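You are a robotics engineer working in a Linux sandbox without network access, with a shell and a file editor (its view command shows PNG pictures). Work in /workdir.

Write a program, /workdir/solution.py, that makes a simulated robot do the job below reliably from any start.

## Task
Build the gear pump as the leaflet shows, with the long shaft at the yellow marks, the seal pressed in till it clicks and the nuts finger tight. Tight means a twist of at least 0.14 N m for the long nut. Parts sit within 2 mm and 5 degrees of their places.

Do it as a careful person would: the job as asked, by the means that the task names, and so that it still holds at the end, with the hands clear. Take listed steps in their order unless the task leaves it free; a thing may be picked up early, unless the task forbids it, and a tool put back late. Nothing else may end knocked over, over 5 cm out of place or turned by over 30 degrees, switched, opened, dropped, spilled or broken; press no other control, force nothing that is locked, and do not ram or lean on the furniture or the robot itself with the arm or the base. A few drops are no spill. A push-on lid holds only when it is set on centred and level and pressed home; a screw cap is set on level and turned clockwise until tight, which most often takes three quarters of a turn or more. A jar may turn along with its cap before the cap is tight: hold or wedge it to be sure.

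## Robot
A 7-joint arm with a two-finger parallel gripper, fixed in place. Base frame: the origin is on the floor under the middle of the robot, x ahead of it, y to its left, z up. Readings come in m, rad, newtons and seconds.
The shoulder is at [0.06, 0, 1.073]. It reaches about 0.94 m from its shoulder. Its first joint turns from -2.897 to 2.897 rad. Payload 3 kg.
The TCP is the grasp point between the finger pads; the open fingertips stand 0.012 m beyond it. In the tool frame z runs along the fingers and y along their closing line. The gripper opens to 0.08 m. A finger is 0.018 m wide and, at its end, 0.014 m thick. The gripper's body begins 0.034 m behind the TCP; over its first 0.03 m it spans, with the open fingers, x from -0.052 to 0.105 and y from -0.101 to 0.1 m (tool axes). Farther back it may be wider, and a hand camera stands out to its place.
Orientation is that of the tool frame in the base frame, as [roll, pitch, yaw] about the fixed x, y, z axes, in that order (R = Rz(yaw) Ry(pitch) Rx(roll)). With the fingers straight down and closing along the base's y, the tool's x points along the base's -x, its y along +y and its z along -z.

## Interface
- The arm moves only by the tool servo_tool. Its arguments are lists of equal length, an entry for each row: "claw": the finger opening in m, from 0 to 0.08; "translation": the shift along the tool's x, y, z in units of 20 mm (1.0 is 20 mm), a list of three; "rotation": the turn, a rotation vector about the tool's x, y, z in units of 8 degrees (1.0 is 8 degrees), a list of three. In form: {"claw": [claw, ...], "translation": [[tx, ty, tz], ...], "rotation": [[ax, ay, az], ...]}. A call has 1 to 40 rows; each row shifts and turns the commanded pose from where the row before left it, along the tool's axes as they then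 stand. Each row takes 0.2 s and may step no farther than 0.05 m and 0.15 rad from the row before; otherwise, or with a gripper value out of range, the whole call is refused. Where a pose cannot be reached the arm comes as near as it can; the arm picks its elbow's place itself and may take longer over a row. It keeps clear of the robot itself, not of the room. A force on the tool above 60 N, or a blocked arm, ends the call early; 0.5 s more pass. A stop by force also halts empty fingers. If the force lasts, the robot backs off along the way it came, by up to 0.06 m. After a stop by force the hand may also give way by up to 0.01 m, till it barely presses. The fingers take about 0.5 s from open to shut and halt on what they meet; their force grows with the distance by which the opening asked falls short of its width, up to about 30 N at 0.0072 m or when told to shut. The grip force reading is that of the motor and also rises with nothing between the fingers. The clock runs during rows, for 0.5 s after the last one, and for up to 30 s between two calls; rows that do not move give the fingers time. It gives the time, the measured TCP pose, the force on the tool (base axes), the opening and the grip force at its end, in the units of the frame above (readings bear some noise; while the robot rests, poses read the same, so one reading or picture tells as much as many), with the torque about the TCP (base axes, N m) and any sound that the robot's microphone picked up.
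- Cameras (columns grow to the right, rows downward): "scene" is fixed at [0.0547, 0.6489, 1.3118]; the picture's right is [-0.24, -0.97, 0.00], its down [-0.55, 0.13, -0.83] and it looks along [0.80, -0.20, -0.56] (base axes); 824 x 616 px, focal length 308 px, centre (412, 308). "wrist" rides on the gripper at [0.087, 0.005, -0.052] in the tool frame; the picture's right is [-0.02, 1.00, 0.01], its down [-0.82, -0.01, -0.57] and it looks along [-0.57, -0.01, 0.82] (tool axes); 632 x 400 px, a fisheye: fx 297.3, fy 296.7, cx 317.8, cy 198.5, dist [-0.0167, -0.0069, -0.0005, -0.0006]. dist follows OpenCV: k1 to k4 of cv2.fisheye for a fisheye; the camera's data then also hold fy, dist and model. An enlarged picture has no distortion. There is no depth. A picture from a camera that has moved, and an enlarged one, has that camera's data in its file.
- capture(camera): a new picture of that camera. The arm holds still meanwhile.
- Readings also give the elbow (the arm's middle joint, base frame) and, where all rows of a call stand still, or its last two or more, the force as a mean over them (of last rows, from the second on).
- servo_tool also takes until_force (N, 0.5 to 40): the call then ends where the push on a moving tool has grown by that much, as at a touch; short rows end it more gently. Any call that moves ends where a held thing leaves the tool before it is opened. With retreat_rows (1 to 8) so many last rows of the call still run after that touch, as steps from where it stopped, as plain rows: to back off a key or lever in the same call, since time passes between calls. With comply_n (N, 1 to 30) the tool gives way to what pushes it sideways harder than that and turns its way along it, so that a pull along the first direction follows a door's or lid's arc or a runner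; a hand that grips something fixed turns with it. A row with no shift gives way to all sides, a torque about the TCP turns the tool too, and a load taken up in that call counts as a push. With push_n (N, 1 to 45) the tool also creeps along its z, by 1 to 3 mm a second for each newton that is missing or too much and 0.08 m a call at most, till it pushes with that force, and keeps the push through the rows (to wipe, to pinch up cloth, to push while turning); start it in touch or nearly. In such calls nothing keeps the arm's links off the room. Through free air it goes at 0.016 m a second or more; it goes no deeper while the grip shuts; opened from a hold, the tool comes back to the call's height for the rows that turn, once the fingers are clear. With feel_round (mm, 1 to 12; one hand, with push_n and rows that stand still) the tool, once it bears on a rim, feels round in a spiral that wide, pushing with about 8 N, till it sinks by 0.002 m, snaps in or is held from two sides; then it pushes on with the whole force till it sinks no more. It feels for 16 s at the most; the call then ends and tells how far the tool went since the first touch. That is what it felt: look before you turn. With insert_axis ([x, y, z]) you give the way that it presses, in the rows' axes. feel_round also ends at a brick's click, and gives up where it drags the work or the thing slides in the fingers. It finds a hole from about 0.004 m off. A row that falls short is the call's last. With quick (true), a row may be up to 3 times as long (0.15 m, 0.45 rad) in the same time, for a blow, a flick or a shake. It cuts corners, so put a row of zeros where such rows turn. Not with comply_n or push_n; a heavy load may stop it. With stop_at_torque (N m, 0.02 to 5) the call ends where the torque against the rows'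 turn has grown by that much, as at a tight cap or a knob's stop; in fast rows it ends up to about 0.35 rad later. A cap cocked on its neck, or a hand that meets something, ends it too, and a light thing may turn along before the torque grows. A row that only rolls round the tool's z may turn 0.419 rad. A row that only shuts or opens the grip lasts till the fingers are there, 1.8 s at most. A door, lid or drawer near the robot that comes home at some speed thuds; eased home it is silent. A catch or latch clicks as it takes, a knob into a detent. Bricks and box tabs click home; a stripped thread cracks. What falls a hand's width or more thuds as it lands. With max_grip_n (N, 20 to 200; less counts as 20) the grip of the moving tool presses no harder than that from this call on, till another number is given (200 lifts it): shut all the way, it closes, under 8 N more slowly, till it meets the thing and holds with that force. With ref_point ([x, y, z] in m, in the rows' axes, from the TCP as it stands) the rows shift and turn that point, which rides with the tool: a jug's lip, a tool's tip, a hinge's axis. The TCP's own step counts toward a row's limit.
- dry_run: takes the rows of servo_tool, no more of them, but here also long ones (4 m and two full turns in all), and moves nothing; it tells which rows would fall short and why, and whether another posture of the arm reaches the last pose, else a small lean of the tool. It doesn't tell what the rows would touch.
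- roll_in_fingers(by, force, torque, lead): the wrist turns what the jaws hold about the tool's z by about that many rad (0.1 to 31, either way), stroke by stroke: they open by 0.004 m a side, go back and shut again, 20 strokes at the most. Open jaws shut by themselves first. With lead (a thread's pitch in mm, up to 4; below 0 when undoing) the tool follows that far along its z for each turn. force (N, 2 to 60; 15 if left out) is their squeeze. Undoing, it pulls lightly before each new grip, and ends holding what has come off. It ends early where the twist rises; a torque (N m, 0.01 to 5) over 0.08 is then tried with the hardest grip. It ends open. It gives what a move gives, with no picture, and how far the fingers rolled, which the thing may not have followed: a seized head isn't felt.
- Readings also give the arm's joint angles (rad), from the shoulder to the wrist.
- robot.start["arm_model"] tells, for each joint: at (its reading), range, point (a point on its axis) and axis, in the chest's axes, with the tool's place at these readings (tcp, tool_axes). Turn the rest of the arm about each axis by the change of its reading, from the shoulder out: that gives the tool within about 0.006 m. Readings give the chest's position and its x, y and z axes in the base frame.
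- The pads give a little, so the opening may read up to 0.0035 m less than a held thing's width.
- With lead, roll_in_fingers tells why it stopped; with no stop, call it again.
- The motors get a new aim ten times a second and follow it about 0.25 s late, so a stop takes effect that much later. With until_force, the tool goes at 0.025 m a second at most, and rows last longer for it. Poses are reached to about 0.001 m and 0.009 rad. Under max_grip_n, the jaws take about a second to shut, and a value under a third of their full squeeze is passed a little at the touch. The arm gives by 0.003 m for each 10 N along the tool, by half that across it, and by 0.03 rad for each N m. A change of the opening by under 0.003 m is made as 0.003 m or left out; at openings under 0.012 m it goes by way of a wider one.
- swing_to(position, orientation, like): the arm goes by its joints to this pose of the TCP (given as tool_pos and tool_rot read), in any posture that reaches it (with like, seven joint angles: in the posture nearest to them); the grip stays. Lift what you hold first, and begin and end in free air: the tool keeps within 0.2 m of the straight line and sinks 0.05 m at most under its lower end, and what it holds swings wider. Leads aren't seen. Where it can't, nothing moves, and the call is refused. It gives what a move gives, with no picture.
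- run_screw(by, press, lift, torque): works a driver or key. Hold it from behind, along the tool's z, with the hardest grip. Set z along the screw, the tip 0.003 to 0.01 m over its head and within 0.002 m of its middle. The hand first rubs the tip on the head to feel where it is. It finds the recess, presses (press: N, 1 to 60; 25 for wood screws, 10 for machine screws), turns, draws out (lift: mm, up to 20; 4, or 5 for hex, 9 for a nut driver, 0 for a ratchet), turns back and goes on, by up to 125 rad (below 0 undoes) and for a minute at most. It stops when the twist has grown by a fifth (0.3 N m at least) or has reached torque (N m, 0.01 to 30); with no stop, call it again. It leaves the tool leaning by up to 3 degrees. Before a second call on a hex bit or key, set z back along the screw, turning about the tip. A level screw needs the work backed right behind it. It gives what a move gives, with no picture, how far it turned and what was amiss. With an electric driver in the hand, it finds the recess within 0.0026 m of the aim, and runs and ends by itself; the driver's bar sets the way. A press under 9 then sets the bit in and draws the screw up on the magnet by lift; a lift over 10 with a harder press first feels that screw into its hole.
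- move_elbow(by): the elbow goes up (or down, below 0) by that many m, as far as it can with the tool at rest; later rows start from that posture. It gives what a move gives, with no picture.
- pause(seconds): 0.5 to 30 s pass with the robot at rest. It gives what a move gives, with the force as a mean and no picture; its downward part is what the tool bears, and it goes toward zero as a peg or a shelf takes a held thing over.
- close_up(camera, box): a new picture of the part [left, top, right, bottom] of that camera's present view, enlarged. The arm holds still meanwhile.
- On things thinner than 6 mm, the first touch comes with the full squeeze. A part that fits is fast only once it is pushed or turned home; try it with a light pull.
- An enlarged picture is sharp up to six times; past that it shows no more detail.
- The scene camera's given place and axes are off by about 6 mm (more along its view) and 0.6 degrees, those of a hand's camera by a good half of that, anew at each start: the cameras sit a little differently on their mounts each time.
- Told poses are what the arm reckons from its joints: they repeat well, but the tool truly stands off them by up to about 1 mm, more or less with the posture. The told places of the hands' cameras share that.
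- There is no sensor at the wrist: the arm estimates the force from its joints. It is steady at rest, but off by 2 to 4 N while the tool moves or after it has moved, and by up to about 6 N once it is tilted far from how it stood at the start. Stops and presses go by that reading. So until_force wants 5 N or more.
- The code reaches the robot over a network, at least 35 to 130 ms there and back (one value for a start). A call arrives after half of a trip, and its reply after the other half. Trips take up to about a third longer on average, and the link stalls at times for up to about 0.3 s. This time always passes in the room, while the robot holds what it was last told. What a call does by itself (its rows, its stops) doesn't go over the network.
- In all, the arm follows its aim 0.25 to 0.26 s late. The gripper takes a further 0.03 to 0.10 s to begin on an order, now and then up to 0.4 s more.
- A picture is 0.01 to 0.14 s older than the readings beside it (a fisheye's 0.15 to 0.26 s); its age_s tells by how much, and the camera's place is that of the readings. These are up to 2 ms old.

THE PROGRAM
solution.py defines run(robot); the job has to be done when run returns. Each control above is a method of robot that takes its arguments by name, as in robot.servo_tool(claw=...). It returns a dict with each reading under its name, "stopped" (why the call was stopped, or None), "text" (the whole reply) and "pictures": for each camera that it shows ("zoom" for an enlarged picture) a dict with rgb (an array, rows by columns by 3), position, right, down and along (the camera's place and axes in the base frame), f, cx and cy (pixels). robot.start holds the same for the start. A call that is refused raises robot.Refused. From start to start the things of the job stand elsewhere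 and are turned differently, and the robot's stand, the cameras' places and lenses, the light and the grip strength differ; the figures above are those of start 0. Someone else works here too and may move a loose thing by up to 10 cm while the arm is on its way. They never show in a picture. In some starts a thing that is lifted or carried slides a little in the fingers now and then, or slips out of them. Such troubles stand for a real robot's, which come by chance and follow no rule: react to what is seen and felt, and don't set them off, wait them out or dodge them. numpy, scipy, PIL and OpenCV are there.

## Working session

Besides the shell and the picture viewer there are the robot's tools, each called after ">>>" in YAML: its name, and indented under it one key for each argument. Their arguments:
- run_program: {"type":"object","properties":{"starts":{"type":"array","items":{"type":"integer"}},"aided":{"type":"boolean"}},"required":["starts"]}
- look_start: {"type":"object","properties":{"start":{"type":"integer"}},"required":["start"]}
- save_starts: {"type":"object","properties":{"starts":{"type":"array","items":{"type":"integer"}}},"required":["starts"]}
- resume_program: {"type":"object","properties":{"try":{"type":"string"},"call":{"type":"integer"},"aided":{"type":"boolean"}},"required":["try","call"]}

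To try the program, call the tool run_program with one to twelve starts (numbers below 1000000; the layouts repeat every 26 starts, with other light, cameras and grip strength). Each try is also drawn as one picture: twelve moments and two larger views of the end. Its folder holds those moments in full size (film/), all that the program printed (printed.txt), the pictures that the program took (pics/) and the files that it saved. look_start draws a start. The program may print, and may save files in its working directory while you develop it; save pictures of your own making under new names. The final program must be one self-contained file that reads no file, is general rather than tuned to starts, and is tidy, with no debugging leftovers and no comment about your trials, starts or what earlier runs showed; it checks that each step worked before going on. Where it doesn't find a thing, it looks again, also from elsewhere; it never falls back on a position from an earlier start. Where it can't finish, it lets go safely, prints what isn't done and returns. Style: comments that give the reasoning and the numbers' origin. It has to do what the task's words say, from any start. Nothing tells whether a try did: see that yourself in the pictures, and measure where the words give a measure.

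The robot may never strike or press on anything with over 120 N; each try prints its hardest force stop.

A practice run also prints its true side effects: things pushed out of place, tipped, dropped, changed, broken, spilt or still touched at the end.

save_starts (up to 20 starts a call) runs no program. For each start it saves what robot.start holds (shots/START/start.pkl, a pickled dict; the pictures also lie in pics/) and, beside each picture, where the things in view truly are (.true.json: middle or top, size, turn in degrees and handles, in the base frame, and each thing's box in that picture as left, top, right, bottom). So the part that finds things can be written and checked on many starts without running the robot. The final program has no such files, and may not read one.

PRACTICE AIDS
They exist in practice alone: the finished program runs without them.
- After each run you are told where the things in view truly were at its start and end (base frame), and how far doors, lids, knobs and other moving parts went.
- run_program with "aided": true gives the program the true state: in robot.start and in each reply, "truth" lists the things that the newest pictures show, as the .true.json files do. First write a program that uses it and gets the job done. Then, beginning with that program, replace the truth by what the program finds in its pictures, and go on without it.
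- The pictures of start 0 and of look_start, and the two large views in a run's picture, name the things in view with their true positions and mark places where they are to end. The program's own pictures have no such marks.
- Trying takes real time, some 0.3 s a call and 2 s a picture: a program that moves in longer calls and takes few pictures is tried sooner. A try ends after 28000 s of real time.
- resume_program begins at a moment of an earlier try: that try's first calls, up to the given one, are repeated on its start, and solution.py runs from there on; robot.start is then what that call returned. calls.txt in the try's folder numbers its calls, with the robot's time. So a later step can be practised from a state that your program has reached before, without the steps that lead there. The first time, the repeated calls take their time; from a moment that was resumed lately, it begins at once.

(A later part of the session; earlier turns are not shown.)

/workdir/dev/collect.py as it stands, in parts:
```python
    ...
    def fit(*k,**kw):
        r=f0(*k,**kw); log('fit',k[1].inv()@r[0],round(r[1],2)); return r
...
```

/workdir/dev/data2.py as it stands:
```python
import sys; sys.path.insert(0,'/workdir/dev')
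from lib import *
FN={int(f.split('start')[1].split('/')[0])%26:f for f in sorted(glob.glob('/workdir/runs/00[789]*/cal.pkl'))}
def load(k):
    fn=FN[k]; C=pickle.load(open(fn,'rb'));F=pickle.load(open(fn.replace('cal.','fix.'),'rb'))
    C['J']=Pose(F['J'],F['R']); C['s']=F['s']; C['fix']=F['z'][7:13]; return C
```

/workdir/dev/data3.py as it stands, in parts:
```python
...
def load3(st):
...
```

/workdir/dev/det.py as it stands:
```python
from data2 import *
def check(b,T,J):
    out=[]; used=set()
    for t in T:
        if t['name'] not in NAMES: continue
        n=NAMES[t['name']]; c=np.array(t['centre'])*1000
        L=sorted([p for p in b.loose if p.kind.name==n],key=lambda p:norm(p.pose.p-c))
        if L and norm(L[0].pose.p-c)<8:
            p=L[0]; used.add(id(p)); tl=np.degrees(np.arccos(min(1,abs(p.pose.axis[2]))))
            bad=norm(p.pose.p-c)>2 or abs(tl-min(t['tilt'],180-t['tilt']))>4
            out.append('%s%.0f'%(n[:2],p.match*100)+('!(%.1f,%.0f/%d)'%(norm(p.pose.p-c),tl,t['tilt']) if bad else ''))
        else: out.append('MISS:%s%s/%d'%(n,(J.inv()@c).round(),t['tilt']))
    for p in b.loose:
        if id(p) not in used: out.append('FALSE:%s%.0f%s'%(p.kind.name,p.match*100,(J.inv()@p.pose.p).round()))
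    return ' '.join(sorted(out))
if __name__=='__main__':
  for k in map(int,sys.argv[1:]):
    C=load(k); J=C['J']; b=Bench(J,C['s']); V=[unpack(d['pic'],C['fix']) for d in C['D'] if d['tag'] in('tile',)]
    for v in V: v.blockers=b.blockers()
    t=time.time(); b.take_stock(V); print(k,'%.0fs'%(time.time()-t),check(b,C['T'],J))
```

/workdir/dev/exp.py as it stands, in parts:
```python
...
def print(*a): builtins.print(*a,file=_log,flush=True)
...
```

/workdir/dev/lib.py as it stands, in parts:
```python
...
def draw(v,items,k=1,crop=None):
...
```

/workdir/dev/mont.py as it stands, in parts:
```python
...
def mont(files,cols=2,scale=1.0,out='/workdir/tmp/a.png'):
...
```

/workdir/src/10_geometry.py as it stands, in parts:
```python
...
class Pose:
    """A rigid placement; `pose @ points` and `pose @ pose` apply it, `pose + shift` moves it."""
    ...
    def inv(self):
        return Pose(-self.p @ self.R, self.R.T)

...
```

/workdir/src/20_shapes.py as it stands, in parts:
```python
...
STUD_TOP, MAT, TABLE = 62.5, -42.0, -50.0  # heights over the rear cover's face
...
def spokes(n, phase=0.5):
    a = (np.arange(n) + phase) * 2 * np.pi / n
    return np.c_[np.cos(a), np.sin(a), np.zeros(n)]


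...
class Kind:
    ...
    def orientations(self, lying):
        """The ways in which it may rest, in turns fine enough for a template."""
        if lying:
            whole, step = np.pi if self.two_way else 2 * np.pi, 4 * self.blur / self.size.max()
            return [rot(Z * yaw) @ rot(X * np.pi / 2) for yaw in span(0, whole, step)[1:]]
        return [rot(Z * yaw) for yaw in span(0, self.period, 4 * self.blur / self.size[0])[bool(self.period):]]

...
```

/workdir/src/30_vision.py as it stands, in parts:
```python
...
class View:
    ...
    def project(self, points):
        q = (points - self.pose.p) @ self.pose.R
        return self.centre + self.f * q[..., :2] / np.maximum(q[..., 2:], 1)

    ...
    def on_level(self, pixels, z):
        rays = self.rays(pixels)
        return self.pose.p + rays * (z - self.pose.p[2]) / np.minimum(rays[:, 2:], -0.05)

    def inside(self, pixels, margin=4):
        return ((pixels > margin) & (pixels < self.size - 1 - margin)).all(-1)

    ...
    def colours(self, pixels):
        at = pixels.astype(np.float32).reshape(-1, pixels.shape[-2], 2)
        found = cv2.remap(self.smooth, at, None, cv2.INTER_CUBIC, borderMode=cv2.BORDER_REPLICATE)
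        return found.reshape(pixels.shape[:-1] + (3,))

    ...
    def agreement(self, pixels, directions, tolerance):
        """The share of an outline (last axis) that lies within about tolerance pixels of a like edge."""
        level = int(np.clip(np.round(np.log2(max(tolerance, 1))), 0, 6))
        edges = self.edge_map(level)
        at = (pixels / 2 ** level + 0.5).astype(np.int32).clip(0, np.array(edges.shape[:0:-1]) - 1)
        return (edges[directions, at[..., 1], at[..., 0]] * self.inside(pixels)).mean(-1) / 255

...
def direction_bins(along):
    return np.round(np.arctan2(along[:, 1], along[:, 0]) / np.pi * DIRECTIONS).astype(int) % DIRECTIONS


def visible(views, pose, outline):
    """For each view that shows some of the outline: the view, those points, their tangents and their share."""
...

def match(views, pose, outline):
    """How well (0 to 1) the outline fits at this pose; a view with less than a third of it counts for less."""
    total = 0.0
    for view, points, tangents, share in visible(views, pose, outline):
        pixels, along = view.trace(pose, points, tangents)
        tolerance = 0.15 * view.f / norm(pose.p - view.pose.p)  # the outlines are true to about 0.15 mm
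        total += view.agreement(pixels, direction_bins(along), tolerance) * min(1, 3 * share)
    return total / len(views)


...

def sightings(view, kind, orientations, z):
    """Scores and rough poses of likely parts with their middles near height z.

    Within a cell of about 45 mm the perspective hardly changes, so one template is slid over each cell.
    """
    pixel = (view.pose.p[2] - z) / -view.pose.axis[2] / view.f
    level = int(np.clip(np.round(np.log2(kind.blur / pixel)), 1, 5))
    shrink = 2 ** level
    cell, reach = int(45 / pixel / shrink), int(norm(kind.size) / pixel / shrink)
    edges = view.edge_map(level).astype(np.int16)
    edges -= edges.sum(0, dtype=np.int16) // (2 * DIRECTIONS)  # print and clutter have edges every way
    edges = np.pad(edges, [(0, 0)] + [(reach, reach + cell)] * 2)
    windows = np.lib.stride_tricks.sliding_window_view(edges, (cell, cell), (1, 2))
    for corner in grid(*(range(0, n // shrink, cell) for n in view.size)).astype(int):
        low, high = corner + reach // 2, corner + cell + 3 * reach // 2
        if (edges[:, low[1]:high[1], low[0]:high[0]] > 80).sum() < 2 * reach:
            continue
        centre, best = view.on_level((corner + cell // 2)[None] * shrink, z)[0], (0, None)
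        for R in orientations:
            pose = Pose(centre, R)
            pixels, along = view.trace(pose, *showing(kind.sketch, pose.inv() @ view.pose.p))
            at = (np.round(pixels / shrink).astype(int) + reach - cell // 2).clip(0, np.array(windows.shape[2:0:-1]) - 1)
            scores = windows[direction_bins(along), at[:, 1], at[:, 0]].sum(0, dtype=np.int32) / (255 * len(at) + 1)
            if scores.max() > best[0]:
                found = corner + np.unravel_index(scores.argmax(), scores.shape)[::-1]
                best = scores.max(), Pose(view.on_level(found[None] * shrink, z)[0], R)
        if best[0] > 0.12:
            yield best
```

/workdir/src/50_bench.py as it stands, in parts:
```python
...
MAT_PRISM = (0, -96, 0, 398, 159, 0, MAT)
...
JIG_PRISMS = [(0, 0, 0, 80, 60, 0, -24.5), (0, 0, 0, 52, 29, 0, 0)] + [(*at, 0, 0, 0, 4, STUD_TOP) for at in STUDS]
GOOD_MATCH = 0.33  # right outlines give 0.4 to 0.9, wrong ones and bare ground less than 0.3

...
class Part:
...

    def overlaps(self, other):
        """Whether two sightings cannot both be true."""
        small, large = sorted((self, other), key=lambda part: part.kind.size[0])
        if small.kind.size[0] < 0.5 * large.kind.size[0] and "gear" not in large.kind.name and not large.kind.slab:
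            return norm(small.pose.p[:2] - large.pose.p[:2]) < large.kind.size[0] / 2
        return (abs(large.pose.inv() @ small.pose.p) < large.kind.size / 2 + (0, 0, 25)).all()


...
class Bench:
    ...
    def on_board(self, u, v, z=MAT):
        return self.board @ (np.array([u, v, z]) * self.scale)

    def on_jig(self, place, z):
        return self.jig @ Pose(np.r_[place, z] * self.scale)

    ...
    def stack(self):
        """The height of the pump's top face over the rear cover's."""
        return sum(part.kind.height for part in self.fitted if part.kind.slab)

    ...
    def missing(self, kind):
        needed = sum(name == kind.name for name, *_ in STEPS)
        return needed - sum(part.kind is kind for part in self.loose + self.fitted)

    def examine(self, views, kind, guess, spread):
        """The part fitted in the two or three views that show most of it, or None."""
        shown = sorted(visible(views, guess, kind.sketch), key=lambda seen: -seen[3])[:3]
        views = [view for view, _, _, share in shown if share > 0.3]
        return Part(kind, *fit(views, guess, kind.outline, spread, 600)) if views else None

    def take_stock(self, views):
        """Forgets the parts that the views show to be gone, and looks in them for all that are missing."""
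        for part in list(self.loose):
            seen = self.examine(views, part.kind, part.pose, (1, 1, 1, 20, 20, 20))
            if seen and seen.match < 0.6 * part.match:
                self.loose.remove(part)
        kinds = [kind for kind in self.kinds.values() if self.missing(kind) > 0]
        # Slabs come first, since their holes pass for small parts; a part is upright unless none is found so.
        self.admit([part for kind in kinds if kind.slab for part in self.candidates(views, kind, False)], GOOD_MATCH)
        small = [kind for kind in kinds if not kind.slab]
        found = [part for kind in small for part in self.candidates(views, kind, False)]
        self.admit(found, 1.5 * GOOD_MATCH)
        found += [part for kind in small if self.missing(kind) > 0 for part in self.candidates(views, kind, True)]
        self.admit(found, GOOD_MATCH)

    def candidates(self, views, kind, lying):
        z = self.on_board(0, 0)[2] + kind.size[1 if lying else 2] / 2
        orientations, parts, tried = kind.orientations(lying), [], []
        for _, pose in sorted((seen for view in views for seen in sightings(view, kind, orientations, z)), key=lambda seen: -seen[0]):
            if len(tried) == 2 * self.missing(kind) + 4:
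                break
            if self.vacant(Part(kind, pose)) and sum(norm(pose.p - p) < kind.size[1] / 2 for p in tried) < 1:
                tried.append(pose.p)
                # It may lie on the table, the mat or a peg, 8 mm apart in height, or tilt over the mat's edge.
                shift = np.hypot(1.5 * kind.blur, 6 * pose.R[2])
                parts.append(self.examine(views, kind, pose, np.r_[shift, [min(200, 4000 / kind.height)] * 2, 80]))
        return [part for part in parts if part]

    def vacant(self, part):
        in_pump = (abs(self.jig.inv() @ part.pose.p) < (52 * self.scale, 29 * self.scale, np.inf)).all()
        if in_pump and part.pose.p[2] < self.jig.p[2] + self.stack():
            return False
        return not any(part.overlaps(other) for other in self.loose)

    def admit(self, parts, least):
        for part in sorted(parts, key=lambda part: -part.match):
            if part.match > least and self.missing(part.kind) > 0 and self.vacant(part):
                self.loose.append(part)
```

```bash
cd /workdir && python3 - <<'E'
import re
def sub(f,a,b):
    s=open(f).read(); assert s.count(a)==1,(f,a,s.count(a)); open(f,'w').write(s.replace(a,b))
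open('dev/ed.py','w').write('''def sub(f,a,b):
    import glob
    f=glob.glob('/workdir/src/%s_*.py'%f)[0] if isinstance(f,int) else f
    s=open(f).read(); assert s.count(a)==1,(f,a,s.count(a)); open(f,'w').write(s.replace(a,b))
''')
sub('src/30_vision.py','''def sightings(view, kind, orientations, z):''','''def right_colour(view, kind, pose):
    """Brass and the seal's rubber are at least 0.24 warm, all else 0.1 at most; black parts are half as light as the mat."""
    core = spokes(12) * (kind.size[0] / 2 - 2) + Z * np.linspace(-0.2, 0.4, 12)[:, None] * kind.height
    r, g, b = view.colours(view.project(pose @ core)).T
    if kind.name in ("bush", "seal"):
        return np.mean(r - b > 0.16 * (r + g + b)) > 0.4
    return kind.name not in ("dowel", "washer") or np.mean(g < 0.75 * np.median(view.rgb[::16, ::16, 1])) > 0.6


def sightings(view, kind, orientations, z):''')
sub('src/30_vision.py','''                best = scores.max(), Pose(view.on_level(found[None] * shrink, z)[0], R)
        if best[0] > 0.12:
''','''                pose = Pose(view.on_level(found[None] * shrink, z)[0], R)
                best = (scores.max(), pose) if right_colour(view, kind, pose) else best
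        if best[1]:
''')
sub('src/30_vision.py','z)[0], (0, None)','z)[0], (0.12, None)')
sub('src/50_bench.py','''        if small.kind.size[0] < 0.5 * large.kind.size[0] and "gear" not in large.kind.name and not large.kind.slab:
            return norm(small.pose.p[:2] - large.pose.p[:2]) < large.kind.size[0] / 2
        return (abs(large.pose.inv() @ small.pose.p) < large.kind.size / 2 + (0, 0, 25)).all()
''','''        return (abs(large.pose.inv() @ small.pose.p) < large.kind.size / 2 + small.kind.size[1] / 3 + Z * 20).all()
''')
sub('src/50_bench.py','''        for _, pose in sorted((seen for view in views for seen in sightings(view, kind, orientations, z)), key=lambda seen: -seen[0]):
            if len(tried) == 2 * self.missing(kind) + 4:
                break
''','''        seen = [(score, pose, view) for view in views for score, pose in sightings(view, kind, orientations, z)]
        for _, pose, view in sorted(seen, key=lambda sighting: -sighting[0]):
            if len(tried) == 2 * self.missing(kind) + 4:
                break
            if not self.on_mat(pose.p):
                pose.p = view.on_level(view.project(pose.p[None]), z + (TABLE - MAT) * self.scale)[0]
''')
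sub('src/50_bench.py','''    def on_jig(self''','''    def on_mat(self, point):
        return (abs((self.board.inv() @ point)[:2] / self.scale - MAT_PRISM[:2]) < MAT_PRISM[3:5]).all()

    def on_jig(self''')
sub('dev/det.py',"bad=norm(p.pose.p-c)>2 or abs(tl-min(t['tilt'],180-t['tilt']))>4","bad=norm(p.pose.p-c)>3.5 or abs(tl-min(t['tilt'],180-t['tilt']))>9")
sub('dev/det.py',"out.append('FALSE:%s%.0f%s'%","out.append('nu%.0f'%(p.match*100) if p.kind.name=='nut' and p.match>.62 else 'FALSE:%s%.0f%s'%")
E
dev/py dev/data3.py 130 133 134 140 142 143 > tmp/o1 & dev/py dev/data3.py 144 149 150 152 154 > tmp/o2; wait; cat tmp/o1 tmp/o2
```

```text
130 0 s 1.001 0.999 21s bu78 bu83 co78 do58 do62 dr68 ho91 id68 nu71 nu76 nu78 nu80 se82 si86 si87 wa53 wa55 wa56 wa57
133 3 s 0.937 0.935 22s FALSE:dowel55[292 -104 -6] FALSE:washer43[-387 -342 -42] FALSE:washer44[331 7 -29] MISS:dowel[247 27 -14]/0 MISS:washer[-161 -171 -28]/0 MISS:washer[-211 -171 -28]/0 bu68 bu81!(3.8,2/0) co66 do58 dr62 ho74 id63 nu76 nu79 nu81 nu84 se69 si82 si85 wa47 wa53
134 4 s 0.985 0.988 23s bu85 bu86 co78 do57 do63 dr68 ho89 id71 nu74 nu77 nu81 nu81 se84 si88 si88 wa51!(2.2,15/0) wa56 wa62!(2.1,12/0) wa67
140 10 s 0.971 0.977 21s bu77 bu81 co80 do57 do71 dr65 ho85 id68 nu78 nu79 nu80 nu82 se83 si84 si86 wa56 wa59 wa62 wa65
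142 12 s 0.943 0.939 28s bu76 bu76 co74 do45 do62 dr62 ho88 id59 nu65 nu70 nu70 nu78 se74 si80 si84 wa50 wa50!(2.8,10/0) wa53!(1.5,15/0) wa57!(1.4,10/0)
143 13 s 0.998 0.998 24s bu81 bu82 co79 do63 do75 dr69 ho89 id72 nu73 nu74 nu76 nu84 se83 si89 si89 wa60 wa62 wa65 wa65!(1.4,12/0)
144 14 s 0.956 0.957 20s bu79 bu81 co69 do59 do70 dr68 ho89 id68 nu75 nu76 nu77 nu81 se81 si84 si85 wa52!(1.3,18/0) wa60 wa60!(1.8,9/0) wa61
149 19 s 0.933 0.933 21s bu65 bu69 co79 do57 do58 dr66 ho84 id67 nu73 nu80 nu84 nu84 se77 si85 si86 wa55 wa55 wa58 wa62
150 20 s 0.978 0.978 22s bu59 bu82 co77 do59 do63 dr68 ho86 id68 nu71 nu73 nu73 nu74 se83 si85 si87 wa60 wa62 wa64!(0.9,10/0) wa65
152 22 s 0.995 0.995 22s bu84 bu87 co81 do64 do74 dr69 ho87 id74 nu74 nu77 nu79 nu81 se87 si87 si88 wa64 wa67 wa67 wa68
154 24 s 0.931 0.931 23s FALSE:nut43[44 -220 -42] MISS:nut[130 -249 -41]/90 bu76 bu80 co73 do63 do75 dr70 ho86 id69 nu76 nu76 nu78 se87 si86 si86 wa52 wa63 wa64 wa67
```

```bash
cd /workdir && grep -h ls runs/025_start133/log.txt | tail -4 | tr -s ' '; for s in 130 134 140 142 143 144 146 149 150 152 154; do grep ls runs/025_start$s/log.txt | tail -1 | tr -s ' '; done; cat > tmp/t.py <<'E'
from data3 import *
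ims=[]
b,V,T,C=load3(154); k=b.kinds['nut']; P=b.jig@Pose((130,-249,-41))
z=b.on_board(0,0)[2]+k.size[1]/2
S=sorted([(s,q) for v in V for s,q in sightings(v,k,k.orientations(True),z)],key=lambda x:-x[0])
print([(i,round(s,2)) for i,(s,q) in enumerate(S) if norm(q.p-P.p)<15], np.round([s for s,q in S[:30]],2))
for s,q in S:
    if norm(q.p-P.p)<15:
        r=b.examine(V,k,Pose(P.p,q.R),(2,6,2,200,200,80)); print(r.match,b.jig.inv()@r.pose)
for v in list(visible(V,r.pose,k.outline))[:2]: ims.append(draw(v[0],[(r.pose,k.outline)],6,300))
b,V,T,C=load3(133)
for n,p in (('dowel',(292,-104,-6)),('washer',(-161,-171,-28)),('washer',(-211,-171,-28))):
    k=b.kinds[n]; r=b.examine(V,k,b.jig@Pose(p),(1,1,1,100,100,80)); print(r.match)
    for v in list(visible(V,r.pose,k.outline))[:2]: ims.append(draw(v[0],[(r.pose,k.outline)],6,300)); print(right_colour(v[0],k,r.pose))
mont(ims,4)
E
dev/py tmp/t.py
```

```text
ls 35.2 [ -3.95 -17.76 13.36 -0.03 -4.86 -2.8 4.7 -4.01 -5.22 3.5 -4.87 2.3 93.75] 0.06294160979125465
ls 38.3 [ -3.96 -17.79 13.45 0.01 -4.75 -3.05 4.69 -4.07 -5.25 3.2 -4.89 2.53 93.73] 0.0729313767442171
ls 41.7 [ -3.99 -17.78 13.58 0.05 -4.37 -3.1 4.66 -4.03 -5.31 3. -4.65 2.75 93.72] 0.09047937283001961
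ls 45.2 [ -4.02 -17.77 13.57 -0.18 -4.15 -3.52 4.71 -3.98 -5.13 3.17 -4.8 3.26 93.65] 0.08696774997057694
ls 39.8 [ 9.26 11.48 -20.17 -6.82 -1.12 -0.46 -0.95 -1.53 0.69 7.78 2.52 2.66 100.12] 0.19392498197859193
ls 40.5 [ 2.93 9.42 -7.66 6.36 1.91 -0.95 0.14 -0.61 -1.31 -3.85 0.59 1.37 98.54] 0.06254989073003779
ls 44.4 [ 4.46 3.57 -11.82 -4.73 -6.19 -7.58 1.69 -0.75 5.84 5.97 -6.74 4.49 97.09] 0.10568230150087206
ls 49.8 [ -6.32 -11.97 14.23 0.58 -4.37 2.28 2.89 -3.04 -6.37 0.15 -1.96 -4.65 94.28] 0.15703516289472005
ls 44.3 [-3.27 10.86 -9.87 -1.98 2.7 -4.68 0.61 2.59 -4.91 2.6 -0.52 4.85 99.75] 0.09171672438872652
ls 51.1 [-5.03 -1.74 5.24 0.15 7.58 5.36 0.58 2.21 -2.26 5.12 6.71 -3.95 95.57] 0.1983297487617401
ls 43.5 [-2.3 -0.26 -1.8 -0.23 -5.19 4.85 2.31 -0.8 -1.02 0.8 -3.01 -6.65 96.42] 0.07028638624547667
ls 44.5 [-7.61 -6.96 8.44 0.24 3.05 -1.21 2.8 0.01 3.56 0.77 2.31 1.89 93.34] 0.13641003140827776
ls 43.0 [ 2.58 6.06 -9.28 -2.54 1.01 9.02 -2.93 2.1 1.77 3.07 4.42 -8.24 97.8 ] 0.1417159379165823
ls 45.5 [ 2.86 12.01 -13.72 4.35 0.16 -4.07 1.15 -0.01 1.39 -4.51 -0.26 3.87 99.5 ] 0.14682481143867324
ls 42.9 [-3.86 -5.56 12.36 0.36 2.48 -2.69 2.48 2.62 1.56 0.14 0.17 3.36 93.07] 0.0843903441929275
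[(27, (0.51)), (388, (0.25))] [0.77 0.72 0.66 0.63 0.62 0.6 0.6 0.58 0.58 0.57 0.56 0.56 0.56 0.55 0.55 0.54 0.54 0.53 0.53 0.53 0.52 0.52 0.52 0.51 0.51 0.51 0.51 0.51 0.51 0.51]
0.39322505665216667 [128.38 -247.81 -48.56 934.7 1017.75 1442.67]
0.5064633260711692 [128.42 -247.02 -48.37 -109.62 -2512.02 -1813.05]
0.5132524279959213
True
False
0.4739647759675402
True
True
0.43992170843381917
True
True
```

View /workdir/tmp/a.png

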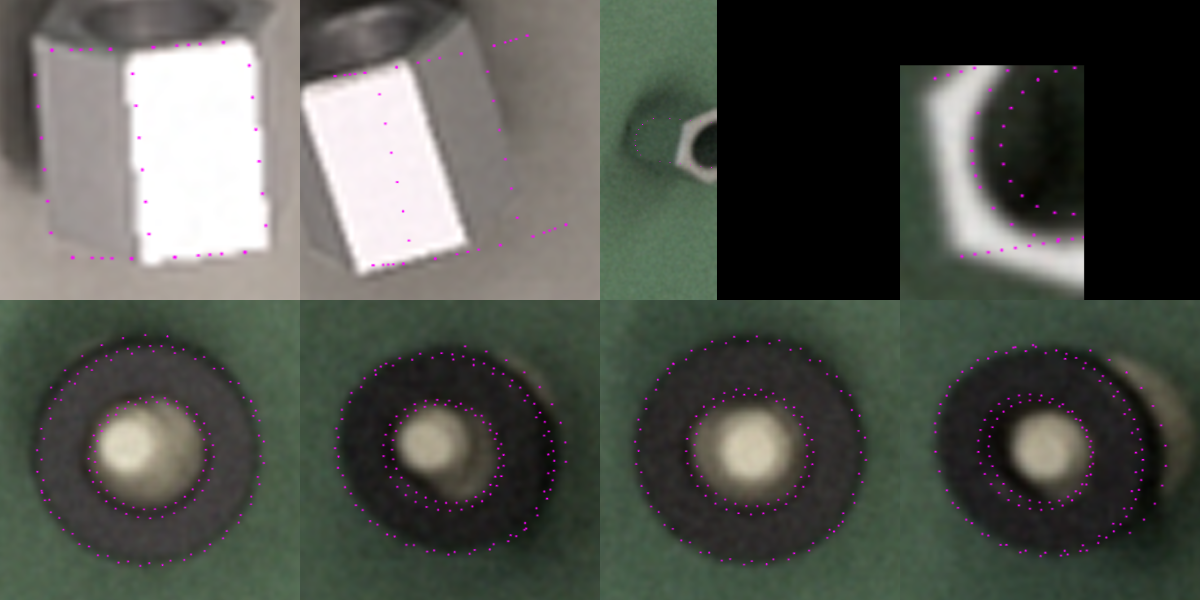

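```bash
cd /workdir && cat > tmp/e.py <<'E'
from ed import sub
sub(30,'''def match(views, pose, outline):
    """How well (0 to 1) the outline fits at this pose; a view with less than a third of it counts for less."""
''','''def match(views, pose, outline, tolerance=0.15):
    """How well (0 to 1) the outline, which is true to about 0.15 mm, fits; a view with little of it counts for less."""
''')
sub(30,'''        tolerance = 0.15 * view.f / norm(pose.p - view.pose.p)  # the outlines are true to about 0.15 mm
        total += view.agreement(pixels, direction_bins(along), tolerance) * min(1, 3 * share)
    return total / len(views)''','''        near = tolerance * view.f / norm(pose.p - view.pose.p)
        total += view.agreement(pixels, direction_bins(along), near) * min(1, 3 * share)
    return total / max(1, len(views))''')
s=open('/workdir/src/50_bench.py').read()
i=s.index('    def examine'); j=s.index('    def vacant')
s=s[:i]+'''    def take_stock(self, views):
        """Forgets the parts that the views show to be gone, and looks in them for all that are missing."""
        for part in list(self.loose):
            if part.shown(views) and part.refitted(views, (1, 1, 1, 20, 20, 20)).match < min(GOOD_MATCH, 0.7 * part.match):
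                self.loose.remove(part)
        # Slabs come first, since their holes pass for small parts; a part is upright unless none is found so.
        kinds = self.kinds.values()
        self.admit([part for kind in kinds if kind.slab for part in self.candidates(views, kind, False)], GOOD_MATCH)
        found = [part for kind in kinds if not kind.slab for part in self.candidates(views, kind, False)]
        self.admit(found, SURE_MATCH)
        found += [part for kind in kinds if not kind.slab for part in self.candidates(views, kind, True)]
        self.admit(found, GOOD_MATCH)

    def candidates(self, views, kind, lying):
        """Fits of the likeliest sightings, till enough of them are sure."""
        if self.missing(kind) <= 0:
            return []
        z = self.on_board(0, 0)[2] + kind.size[1 if lying else 2] / 2
        seen = [(score, pose, view) for view in views for score, pose in sightings(view, kind, kind.orientations(lying), z)]
        rough, parts = [], []
        for _, pose, view in sorted(seen, key=lambda sighting: -sighting[0])[:120]:
            # The table, the mat and the pegs are 8 mm apart in height; the other views tell which it lies on.
            for level in z + np.array([-8, 0, 8]) * self.scale:
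                part = Part(kind, Pose(view.on_level(view.project(pose.p[None]), level)[0], pose.R))
                if self.vacant(part):
                    rough.append(replace(part, match=match(part.shown(views), part.pose, kind.sketch, kind.blur)))
        for guess in sorted(rough, key=lambda part: -part.match):
            sure = [part for part in parts if part.match > SURE_MATCH]
            if len(parts) > (30 if len(sure) < self.missing(kind) else 2 * len(sure) + 2):
                break
            if not any(guess.overlaps(part) for part in sure):
                tilt = min(200, 4000 / kind.height)  # it may hang over the mat's edge
                parts.append(guess.refitted(views, [1.5 * kind.blur] * 3 + [tilt, tilt, 80]))
        return parts

'''+s[j:]
s=s.replace('''    def overlaps(self''','''    def shown(self, views):
        """From each of up to three standpoints, the view that shows most of it; none unless there are two."""
        best = {}
        within = [view for view in views if view.inside(view.project(self.pose.p), 15)]
        for view, _, _, share in sorted(visible(within, self.pose, self.kind.sketch), key=lambda seen: -seen[3]):
            if share > 0.3:
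                best.setdefault(next((eye for eye in best if norm(eye - view.pose.p) < 20), tuple(view.pose.p)), view)
        return list(best.values())[:3] if len(best) > 1 else []

    def refitted(self, views, spread):
        views = self.shown(views)
        pose, quality = fit(views, self.pose, self.kind.outline, spread, 600)
        return Part(self.kind, pose, quality * all(right_colour(view, self.kind, pose) for view in views))

    def overlaps(self''')
s=s.replace('GOOD_MATCH = 0.33  # right outlines give 0.4 to 0.9, wrong ones and bare ground less than 0.3','GOOD_MATCH, SURE_MATCH = 0.4, 0.5  # right outlines give 0.45 to 0.9, print and other parts 0.45 at most')
i=s.index('    def on_mat'); j=s.index('    def on_jig'); s=s[:i]+s[j:]
open('/workdir/src/50_bench.py','w').write(s)
E
dev/py tmp/e.py
dev/py dev/data3.py 130 133 134 140 142 143 > tmp/o1 & dev/py dev/data3.py 144 149 150 152 154 > tmp/o2; wait; cat tmp/o1 tmp/o2
```

```text
130 0 s 1.001 0.999 26s bu80 bu82 co79 do56 do62 dr67 ho91 id68 nu72 nu76 nu79 nu82 se82 si86 si87 wa53 wa55!(1.6,10/0) wa57 wa57
133 3 s 0.937 0.935 37s bu70 bu83!(3.7,2/0) co64 do49!(3.6,1/0) do57!(3.7,2/0) dr62 ho74 id63 nu72 nu79 nu82 nu82 se69 si82 si85 wa45 wa47 wa48!(2.2,9/0) wa50
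134 4 s 0.985 0.988 27s bu83 bu87 co78 do55 do66 dr68 ho89 id67 nu74 nu77 nu84 nu84 se83 si88 si88 wa56 wa64 wa65 wa68
140 10 s 0.971 0.977 26s bu77 bu81 co80 do57 do67 dr65 ho85 id68 nu78 nu78 nu80 nu85 se83 si84 si85 wa56 wa61 wa62 wa65
142 12 s 0.943 0.939 36s FALSE:dowel44[152 143 -27] FALSE:washer48[-14 -54 -23] MISS:dowel[338 -4 -18]/0 MISS:washer[-261 -171 -30]/0 bu71 bu79 co73 do54 dr62 ho87 id60 nu66 nu72 nu72 nu76 se73 si80 si83 wa50 wa52 wa53
143 13 s 0.998 0.998 27s bu81 bu84 co81 do64 do69 dr69 ho89 id72 nu75 nu76 nu77 nu84 se83 si89 si89 wa61 wa62 wa63 wa64
144 14 s 0.956 0.957 26s bu80 bu81 co69 do60 do65 dr68 ho89 id68 nu75 nu76 nu77 nu80 se81 si84 si85 wa58 wa60 wa60 wa62
149 19 s 0.933 0.933 24s bu65 bu70 co79 do57 do58 dr66 ho84 id67 nu73 nu77 nu79 nu80 se77 si85 si86 wa55 wa55 wa58 wa61
150 20 s 0.978 0.978 26s bu56 bu57!(4.6,12/0) co81 do57 do63 dr68 ho87 id68 nu68 nu70 nu71 nu75 se83 si85 si87 wa60 wa61 wa62 wa65
152 22 s 0.995 0.995 27s bu85 bu87 co81 do64 do67 dr69 ho88 id78 nu74 nu76 nu79 nu80 se87 si87 si88 wa64 wa66 wa67 wa68
154 24 s 0.931 0.931 41s FALSE:dowel40[124 138 -28] FALSE:nut46[45 -217 -33] FALSE:washer60[58 -55 -38] FALSE:washer61[32 -57 -24] FALSE:washer63[29 -56 -38] MISS:dowel[260 6 -17]/0 MISS:nut[130 -249 -41]/90 MISS:washer[-162 -170 -30]/0 MISS:washer[-258 -170 -30]/0 MISS:washer[-307 -170 -30]/0 bu76 bu80 co70 do63 dr70 ho88 id69 nu76 nu78 nu79 se87 si86 si86 wa67
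```

```bash
cd /workdir && cat > tmp/t.py <<'E'
from data3 import *
ims=[]
b,V,T,C=load3(154)
k=b.kinds['washer']
ps=b.candidates(V,k,False)
for p in ps: print(round(p.match,2),b.jig.inv()@p.pose,[round(s[3],2) for s in visible(p.shown(V),p.pose,k.outline)])
for r in [p for p in ps if p.match>.55 and (b.jig.inv()@p.pose.p)[0]>-100][:3]:
    for v in list(visible(V,r.pose,k.outline))[:2]: ims.append(draw(v[0],[(r.pose,k.outline)],6,300))
mont(ims,4)
E
dev/py tmp/t.py
```

```text
0.0 [-257.4 -171.18 -29.94 -2.99 18.89 820.29] [(1.0), (1.0), (1.0)]
0.0 [-257.4 -171.17 -29.93 4.88 21.04 819 ] [(1.0), (1.0), (1.0)]
0.0 [-257.4 -171.17 -29.94 0.39 19.21 819.6 ] [(1.0), (1.0), (1.0)]
0.0 [-161.97 -170.98 -30.01 -54.44 -26.11 831.21] [(1.0), (1.0)]
0.67 [-211.78 -171.3 -30.06 -0.04 -8.62 827.59] [(1.0), (1.0)]
0.0 [-307.25 -170.92 -30.24 -26.21 7.05 832.97] [(1.0), (1.0), (1.0)]
0.0 [-307.29 -170.89 -30.28 -32.96 9.28 834.74] [(1.0), (1.0), (1.0)]
0.0 [-114.17 -222.44 -27.81 65.21 -201.27 822.69] [(1.0), (1.0), (1.0)]
0.0 [-114.38 -222.53 -28.04 16.32 -203.38 825.14] [(1.0), (1.0), (1.0)]
0.56 [284.28 -37.46 -31.25 -191.83 -138.11 822.8 ] [(1.0), (1.0), (1.0)]
0.0 [-258.07 -171.25 -32.22 128.64 290.1 818.77] [(1.0), (1.0), (1.0)]
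0.0 [-257.85 -171.51 -32.23 -52.88 233.49 828.17] [(1.0), (1.0), (1.0)]
0.0 [-307.55 -171.11 -31.67 42.21 237.81 822.07] [(1.0), (1.0), (1.0)]
0.0 [-162.73 -171.47 -32.55 97.41 311.12 822.61] [(1.0), (1.0)]
0.0 [276.89 -105.98 -44.72 -87.38 63.79 823.75] [(1.0), (1.0)]
0.0 [-259.85 -173.66 -41.6 -130.88 161.82 832.55] [(1.0), (1.0), (1.0)]
0.0 [-259.96 -173.59 -41.75 -152.6 201.04 822.97] [(1.0), (1.0), (1.0)]
0.0 [-312.68 -173.7 -44.25 -86.48 131.34 822.97] [(1.0), (1.0), (1.0)]
0.0 [-258.34 -171.86 -32.75 -92.22 403.01 823.69] [(1.0), (1.0), (1.0)]
0.0 [-309.95 -172.15 -36.91 -80.5 16.69 824.18] [(1.0), (1.0), (1.0)]
0.0 [-167.79 -173.57 -42.44 -42.42 80.85 821.88] [(1.0), (1.0)]
0.0 [-115.75 -224.32 -33.84 -151.11 -153 828.1 ] [(1.0), (1.0), (1.0)]
0.35 [64.33 -45.87 -25.99 67.05 -23.4 826.96] [(1.0), (1.0)]
0.35 [64.3 -45.91 -25.88 70.41 -4.19 827.2 ] [(1.0), (1.0)]
0.35 [64.26 -45.93 -25.94 67.72 6.36 826.98] [(1.0), (1.0)]
0.0 [273.31 -105.58 -39.44 -37.24 30.8 818.43] [(1.0), (1.0)]
0.36 [64.36 -45.86 -26.02 57.66 -32.68 826.96] [(1.0), (1.0)]
0.0 [-318.08 -173.64 -42.81 -9.04 56.79 826.09] [(1.0), (1.0), (1.0)]
0.0 [-118.26 -224.74 -36.45 -29.31 -134.46 826.05] [(1.0), (1.0), (1.0)]
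0.35 [64.22 -45.84 -26.01 89.42 1.66 826.75] [(1.0), (1.0)]
0.0 [-266.88 -174.06 -43.11 -6.21 73.14 828.36] [(1.0), (1.0), (1.0)]
```

View /workdir/tmp/a.png

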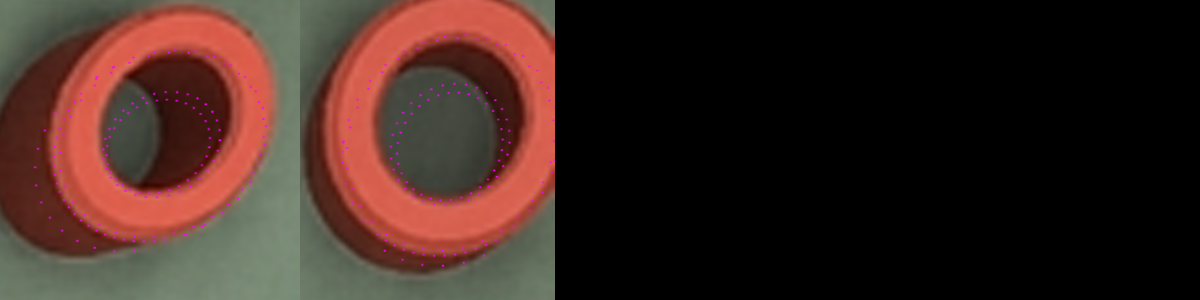

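```bash
cd /workdir && cat > tmp/e.py <<'E'
from ed import sub
sub(30,'''    if kind.name in ("bush", "seal"):
        return np.mean(r - b > 0.16 * (r + g + b)) > 0.4
    return kind.name not in ("dowel", "washer") or np.mean(g < 0.75 * np.median(view.rgb[::16, ::16, 1])) > 0.6
''','''    warm, dark = r - b > 0.16 * (r + g + b), g < 0.75 * np.median(view.rgb[::16, ::16, 1])
    return np.mean(warm if kind.name in ("bush", "seal") else ~warm & dark if kind.name in ("dowel", "washer") else ~warm) > 0.45
''')
sub(50,"quality * all(right_colour(view, self.kind, pose) for view in views))","quality * (2 * sum(right_colour(view, self.kind, pose) for view in views) >= len(views)))")
sub(50,"for kind in kinds if not kind.slab for part in self.candidates(views, kind, True)","for kind in kinds if kind.height > kind.size[0] / 3 for part in self.candidates(views, kind, True)")
sub(50,'''        in_pump = (abs(self.jig.inv() @ part.pose.p) < (52 * self.scale, 29 * self.scale, np.inf)).all()
        if in_pump and part.pose.p[2] < self.jig.p[2] + self.stack():
            return False
        return not any(part.overlaps(other) for other in self.loose)
''','''        """Whether a loose part can lie there: not in the pump, the jig's foot, the leaflet or another part."""
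        u, v, z = self.jig.inv() @ part.pose.p / self.scale
        if abs(u) < 52 and abs(v) < 29 or abs(u) < 80 and abs(v) < 60 and z < -24 or v > 110:
            return False
        return not any(part.overlaps(other) for other in self.loose)
''')
E
dev/py tmp/e.py
cat > tmp/t.py <<'E'
from data3 import *
ims=[]
for st,n,ly in ((154,'nut',True),(142,'dowel',False)):
    b,V,T,C=load3(st); b.take_stock(V); k=b.kinds[n]
    b.loose=[p for p in b.loose if p.kind is not k or p.match>.5]
    ps=b.candidates(V,k,ly)
    print([(round(p.match,2),(b.jig.inv()@p.pose.p).round()) for p in ps])
    for r in sorted(ps,key=lambda p:-p.match)[:2]:
        for v in list(visible(V,r.pose,k.outline))[:2]: ims.append(draw(v[0],[(r.pose,k.outline)],6,300))
mont(ims,4)
E
dev/py tmp/t.py
```

```text
[]
[((0.43), array([339., -3., -15])), ((0.43), array([336., -5., -14])), ((0.28), array([-41., -51., -7])), ((0.0), array([-77., 34., -9])), ((0.3), array([341., -2., -22])), ((0.3), array([-47., -47., -17])), ((0.24), array([-70., -9., -18])), ((0.3), array([231., -180., -10])), ((0.28), array([371., -180., -10])), ((0.23), array([65., -53., -19])), ((0.31), array([-62., -12., -9])), ((0.27), array([-42., -48., -8])), ((0.21), array([-240., 21., -26])), ((0.23), array([-60., 34., -7])), ((0.23), array([151., -212., -24])), ((0.17), array([-196., -166., -24])), ((0.24), array([71., -51., -18])), ((0.19), array([-193., -165., -18])), ((0.17), array([73., 36., -17])), ((0.28), array([161., -210., -9])), ((0.22), array([-252., -162., -8])), ((0.17), array([75., 33., -9])), ((0.24), array([360., -183., -26])), ((0.21), array([203., -101., -10])), ((0.23), array([-233., -13., -14])), ((0.23), array([-154., -165., -26])), ((0.2), array([-229., -15., -9])), ((0.0), array([-235., 19., -16])), ((0.52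), array([265., 8., -17]))]
```

View /workdir/tmp/a.png

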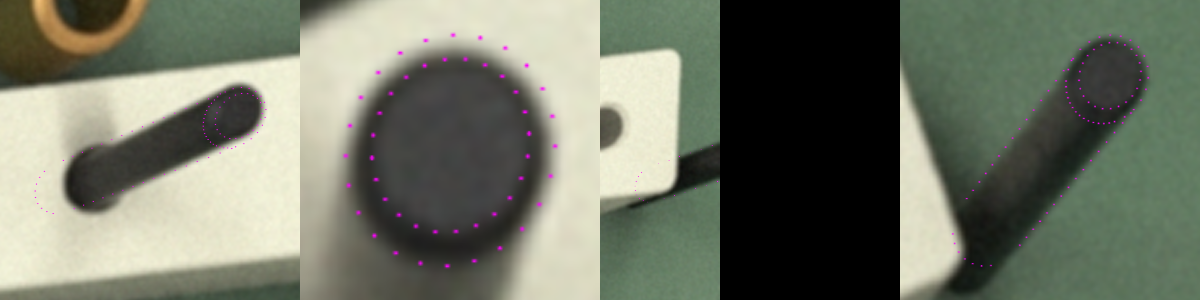

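```bash
cd /workdir && cat dev/exp.py; for r in 015 016 017 018 019; do echo "--- $r"; awk '/^def run\(/{f=1} f' runs/${r}_start0/solution.py | tail -32; done
```

```text
import pickle,builtins,time
np.set_printoptions(precision=2,suppress=True,linewidth=200,legacy='1.25')
Pose.__repr__=lambda s:str(s.twist())
_log=open('log.txt','w')
def print(*a): builtins.print(*a,file=_log,flush=True)
NAMES={'journal bush':'bush','dowel pin':'dowel','gear housing':'housing','pump front cover':'cover','thick washer':'washer','shaft seal':'seal','long nut':'nut','side plate':'side plate','drive gear':'drive gear','idler gear':'idler gear'}
HEIGHT={'bush':13.5,'dowel':48,'housing':20,'cover':22,'washer':4,'seal':10,'nut':14,'side plate':4,'drive gear':76,'idler gear':53.6}
def extra(o):
    return ' | '.join(l for l in o['text'].split('\n') if not l.startswith('joints allow') and l.split(':')[0] not in ('mean force','t','tool_pos','tool_rot','contact_force','moment','grip_width','gripper_force','joint angles','elbow','chest position','chest axes'))[:700]
_n=[0]
def save(v,items,name):
    im=np.ascontiguousarray(v.rgb[...,::-1])
    for pose,M in items:
        P,T=showing(M,pose.inv()@v.pose.p)
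        for u in v.project(pose@P): cv2.circle(im,tuple(int(a) for a in (u*16).clip(-9999,99999)),12,(255,0,255),-1,cv2.LINE_AA,4)
    _n[0]+=1; cv2.imwrite('d%03d_%s.jpg'%(_n[0],name.replace(' ','_')),im)
class Exp:
    def __init__(s,robot):
        C=pickle.load(open('/workdir/runs/010_start0/cal.pkl','rb'))
        a=s.a=Arm(robot,C['start']); a.correction=C['fix']
        a.note(robot.pause(seconds=.5)); a.aim=a.pose; a.claw=min(80,a.width)
        s.J=Pose().nudged(C['J']); s.yaw=heading(s.J.R[:,0]); s.T={}
        for t in C['T']: s.T.setdefault(NAMES[t['name']],[]).append(Pose(np.array(t['centre'])*1000,rot(Z*np.radians(t['yaw']))))
    def say(s,tag):
        a=s.a; print(tag,'t',a.reply['t'],'J',s.J.inv()@a.pose.p,'err',(a.aim.inv()@a.pose),'F',a.force@s.J.R,'M',a.moment@s.J.R,'w %.1f'%a.width,a.reply['gripper_force'],extra(a.reply))
    def over(s,pose,z=125):
        a=s.a; h=s.J.p[2]+z
        if a.aim.p[2]<h-5: a.move(a.aim+Z*(h-a.aim.p[2]))
        a.swing(pose+Z*(h-pose.p[2]))
    def exact(s,pose,n=2,**kw):
        a=s.a; a.move(pose,rest=3,**kw)
        for i in range(n):
            e=a.pose.inv()@pose
            if norm(e.p)<.15 and norm(rotvec(e.R))<.003: break
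            a.move(a.aim@e,rest=3)
        print('   exact',pose.inv()@a.pose)
    def see(s,kind,P,sp=(2,2,2,5,5,60),name=''):
        v=s.a.zoom(P.p,max(25,HEIGHT[kind]*.7) if kind not in('cover','housing','side plate') else 70); Q,q=fit([v],P,OUTLINES[kind],sp); s.a.pose=v.told@s.a.mount.inv()
        print('see',kind,name,P.inv()@Q,'inJ',s.J.inv()@Q,round(q,2)); save(v,[(Q,OUTLINES[kind])],kind+name); return Q
    def jig(s):
        v=s.a.zoom(s.J.p,90); Q,q=fit([v],s.J,jig_outline(),(.5,.5,.5,2,2,2)); print('jig',s.J.inv()@Q,round(q,2)); save(v,[(Q,jig_outline())],'jig'); return Q
    def pick(s,kind,P,R,dz,opening,**kw):
        a=s.a; G=Pose(P.p+Z*dz,R); s.over(G); a.move(G+Z*30,claw=opening,rest=5)
        P=s.see(kind,P,(1,1,.3,5,5,30)); G=Pose(P.p+Z*dz,R)
        a.move(G,step=8,rest=2); a.jaws(0,**kw); s.say('shut')
        H=a.pose.inv()@P
        a.move(a.aim+Z*30,step=8,rest=4)
        return s.held(kind,H,'held')
    def held(s,kind,H,name):
        Q=s.see(kind,s.a.pose@H,(1,1,1,30,30,30),name); H=s.a.pose.inv()@Q; print('hand',H.p,H.axis*1000,H.R[:,0]*1000); return H
    def put(s,kind,H,seat,R,travel,opening,hover=8,spin=False,limit=15,step=3):
        a=s.a; seat=s.J@seat
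        Rt=lambda H: seat.R@H.R.T if spin else aligning(R@H.axis,seat.axis)@R
        G=Pose(seat.p-Rt(H)@H.p,Rt(H)); s.over(G,max(125,G.p[2]-s.J.p[2]+20)); a.move(G+Z*hover,step=10,rest=5)
        H=s.held(kind,H,'hover'); G=Pose(seat.p-Rt(H)@H.p,Rt(H))
        a.move(G+Z*3,step=3)
        s.press(G+Z*-travel,limit,step)
        if opening: a.jaws(opening); s.say('open'); a.rest()
    def press(s,G,limit,step=3):
        a=s.a; mv=a.move; L=[]
        def move(*k,**kw):
            r=mv(*k,**kw); d=(a.pose.p-G.p)@s.J.R; (a.force[2]>2.5 or extra(a.reply)) and print('  p',d.round(1),(rotvec(a.pose.R@G.R.T)@s.J.R*1000).round(),(a.force@s.J.R).round(),extra(a.reply)); return r
        a.move=move; left=a.press(G,limit,step); a.move=mv; print('left',left)
--- 015
def run(robot):
    e=Exp(robot); a=e.a; J=e.J; a.claw=0; R=down(e.yaw-np.pi/2)
    H=Pose((-.25,0,22.14),rot(X*np.pi))
    G=Pose(J@(0,-21.5,24)-R@H.p,R)
    a.move(G+Z*10,rest=3); e.exact(G+Z*1)
    e.press(G,35,30)
    e.held('dowel',H,'after'); a.jaws(20); a.move(a.aim+Z*20,rest=4)
    P=e.see('dowel',J@Pose((0,-21.5,13)),(.3,.3,5,20,20,1),'pushed')
    a.move(a.aim+Z*60)
    R=down(e.yaw+np.pi/2,.6); a.swing(Pose(J@(0,21.5,0)-R@(a.mount@(0,-25,170)),R)); a.rest()
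    v=a.zoom(J@(0,21.5,0),20); save(v,[(J,np.vstack([circle(np.r_[0,21.5,z],4.05,48) for z in (-.8,-10,-14)]))],'hole')
--- 016
def run(robot):
    e=Exp(robot); a=e.a; J=e.J
    D=e.T['dowel']; az=lambda P:heading(P.p-a.shoulder)
    H=e.pick('dowel',D[1],down(az(D[1]),.5),24,24)
    e.put('dowel',H,Pose((0,21.5,24)),down(e.yaw+np.pi/2,.5),6,20,limit=20)
    R=down(e.yaw-np.pi/2); a.move(a.aim+Z*30); e.over(Pose(J@(0,21.5,60),R)); a.jaws(0); a.move(Pose(J@(0,21.5,60),R),step=10,rest=2)
    e.press(Pose(J@(0,21.5,44),R),48)
    a.move(a.aim+Z*10); a.jaws(30)
    P=e.see('dowel',J@Pose((0,21.5,10)),(.3,.3,5,10,10,1),'placed')
    P=e.T['side plate'][0]
    H=e.pick('side plate',P,down(heading(P.R[:,0])),7,76)
    e.put('side plate',H,Pose((0,0,64.5)),None,52,68,spin=True,step=4)
    e.see('side plate',J@Pose((0,0,2)),(.3,.3,5,10,10,1),'placed')
    P=e.T['housing'][0]
    H=e.pick('housing',P,down(heading(P.R[:,0])),6,76)
    e.put('housing',H,Pose((0,0,72.5)),None,59.5,68,spin=True,step=4)
    e.see('housing',J@Pose((0,0,14)),(.3,.3,5,10,10,1),'placed')
    a.move(a.aim+Z*100)
--- 017
def run(robot):
    e=Exp(robot); a=e.a; J=e.J; az=lambda P:heading(P.p-a.shoulder)
    for kind,b,ph,t in (('drive gear',BORES[0],0,.1),('idler gear',BORES[1],np.pi/10,.15)):
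        P=e.T[kind][0]; h=HEIGHT[kind]
        H=e.pick(kind,P,down(az(P),t),h/2,26)
        R=down(e.yaw,t); y=heading((J.R.T@R@H.R)[:,0]); y-=wrap(y-ph,np.pi/5)
        e.put(kind,H,Pose((*b,7+h/2),rot(Z*y)),None,19.8 if h>60 else 16,20,spin=True)
        e.see(kind,J@Pose((*b,-13+h/2),rot(Z*y)),(.3,.3,3,10,10,40),'placed')
    P=e.T['side plate'][1]
    G=P@Pose((30,0,8),down(np.pi,.4,0)); G=Pose(G.p,rot(P.R[:,0]*.04)@G.R); print(a.posture(G))
    e.over(G+Z*0,90); a.move(G+Z*30,claw=76,rest=5); P=e.see('side plate',P,(1,1,.3,5,5,30))
    a.move(G,step=8,rest=2); a.jaws(0); e.say('shut'); H=a.pose.inv()@P
    a.move(a.aim+Z*30,step=8,rest=4); H=e.held('side plate',H,'held')
    e.put('side plate',H,Pose((-175,11.7,-30),rot(Z*np.pi)),None,3,76,spin=True,limit=5)
    P=e.see('side plate',J@Pose((-175,11.7,-32)),(1,1,1,10,10,30),'staged')
    G=P@Pose((0,0,8),down(0)); G=Pose(G.p,rot(P.R[:,0]*.03)@G.R)
    H=e.pick('side plate',P,G.R,8,76)
    e.put('side plate',H,Pose((0,0,65.5)),None,37,68,spin=True,step=4)
    e.see('side plate',J@Pose((0,0,26)),(.3,.3,5,10,10,1),'placed')
    P=e.T['cover'][0]
    H=e.pick('cover',P,down(heading(P.R[:,0])),6,76)
    e.put('cover',H,Pose((0,0,74)),None,35.5,68,spin=True,step=4)
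    e.see('cover',J@Pose((0,0,39)),(.3,.3,5,10,10,1),'placed')
    H=e.pick('seal',e.T['seal'][0],down(e.yaw),11,34)
    e.put('seal',H,Pose((-13.5,0,68)),down(e.yaw),16,32)
    e.see('seal',J@Pose((-13.5,0,52)),(.3,.3,5,10,10,1),'placed')
    a.move(a.aim+Z*40)
--- 018
def run(robot):
    e=Exp(robot); a=e.a; J=e.J; az=lambda P:heading(P.p-a.shoulder)
    P=e.T['side plate'][1]; g=Pose((30,0,11),rot(X*.1)@down(np.pi,.45,0))
    G=P@g; print(a.posture(G))
    e.over(G+Z*0,90); a.move(G+Z*30,claw=70,rest=5); P=e.see('side plate',P,(1,1,.3,5,5,30)); G=P@g
    a.move(G,step=8,rest=2); e.say('at'); a.jaws(0); e.say('shut'); H=a.pose.inv()@P
    a.move(a.aim+Z*30,step=8,rest=4); H=e.held('side plate',H,'held')
    S=Pose((80,-130,-38),rot(Z*-1.2))
    e.put('side plate',H,S,None,3,76,spin=True,limit=5,hover=15)
    P=e.see('side plate',J@S+Z*-2,(2,2,1,10,10,30),'staged')
    H=e.pick('side plate',P,down(heading(P.R[:,0])),10.5,76)
    e.put('side plate',H,Pose((0,0,65.5)),None,37,68,spin=True,step=4)
    e.see('side plate',J@Pose((0,0,26)),(.3,.3,5,10,10,1),'placed')
    P=e.T['cover'][0]
    H=e.pick('cover',P,down(heading(P.R[:,0])),6,76)
    e.put('cover',H,Pose((0,0,74)),None,35.5,68,spin=True,step=4)
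    e.see('cover',J@Pose((0,0,39)),(.3,.3,5,10,10,1),'placed')
    H=e.pick('seal',e.T['seal'][0],down(e.yaw-np.pi/2),11,34)
    e.put('seal',H,Pose((-13.5,0,68)),down(e.yaw),16,32)
    e.see('seal',J@Pose((-13.5,0,52)),(.3,.3,5,10,10,1),'placed')
    a.move(a.aim+Z*40)
    R=down(e.yaw+np.pi/2,.6); a.swing(Pose(J@(-240,0,-40)-R@(a.mount@(0,-80,250)),R)); a.rest()
    save(a.zoom(J@(-175,12,-40),70),[],'ped')
--- 019
def run(robot):
    e=Exp(robot); a=e.a; J=e.J; az=lambda P:heading(P.p-a.shoulder)
    P=e.T['side plate'][1]; g=Pose((30,0,11),rot(X*.1)@down(np.pi,.45,0))
    G=P@g; print(a.posture(G))
    e.over(G+Z*0,90); a.move(G+Z*30,claw=70,rest=5); P=e.see('side plate',P,(1,1,.3,5,5,30)); G=P@g
    a.move(G,step=8,rest=2); e.say('at'); a.jaws(0); e.say('shut'); H=a.pose.inv()@P
    a.move(a.aim+Z*30,step=8,rest=4); H=e.held('side plate',H,'held')
    S=Pose((-172,3,-29.5))
    e.put('side plate',H,S,None,3,76,spin=True,limit=5,hover=15)
    P=e.see('side plate',J@S+Z*-2,(2,2,1,10,10,30),'staged')
    H=e.pick('side plate',P,down(heading(P.R[:,0])),8,76)
    e.put('side plate',H,Pose((0,0,65.5)),None,37,68,spin=True,step=4)
    e.see('side plate',J@Pose((0,0,26)),(.3,.3,5,10,10,1),'placed')
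    P=e.T['cover'][0]
    H=e.pick('cover',P,down(heading(P.R[:,0])),6,76)
    e.put('cover',H,Pose((0,0,74)),None,35.5,68,spin=True,step=4)
    e.see('cover',J@Pose((0,0,39)),(.3,.3,5,10,10,1),'placed')
    H=e.pick('seal',e.T['seal'][0],down(e.yaw-np.pi/2),11,34)
    e.put('seal',H,Pose((-13.5,0,68)),down(e.yaw),16,32)
    e.see('seal',J@Pose((-13.5,0,52)),(.3,.3,5,10,10,1),'placed')
    a.move(a.aim+Z*40)
    R=down(e.yaw+np.pi/2,.6); a.swing(Pose(J@(-240,0,-40)-R@(a.mount@(0,-80,250)),R)); a.rest()
    save(a.zoom(J@(-175,12,-40),70),[],'ped')
```

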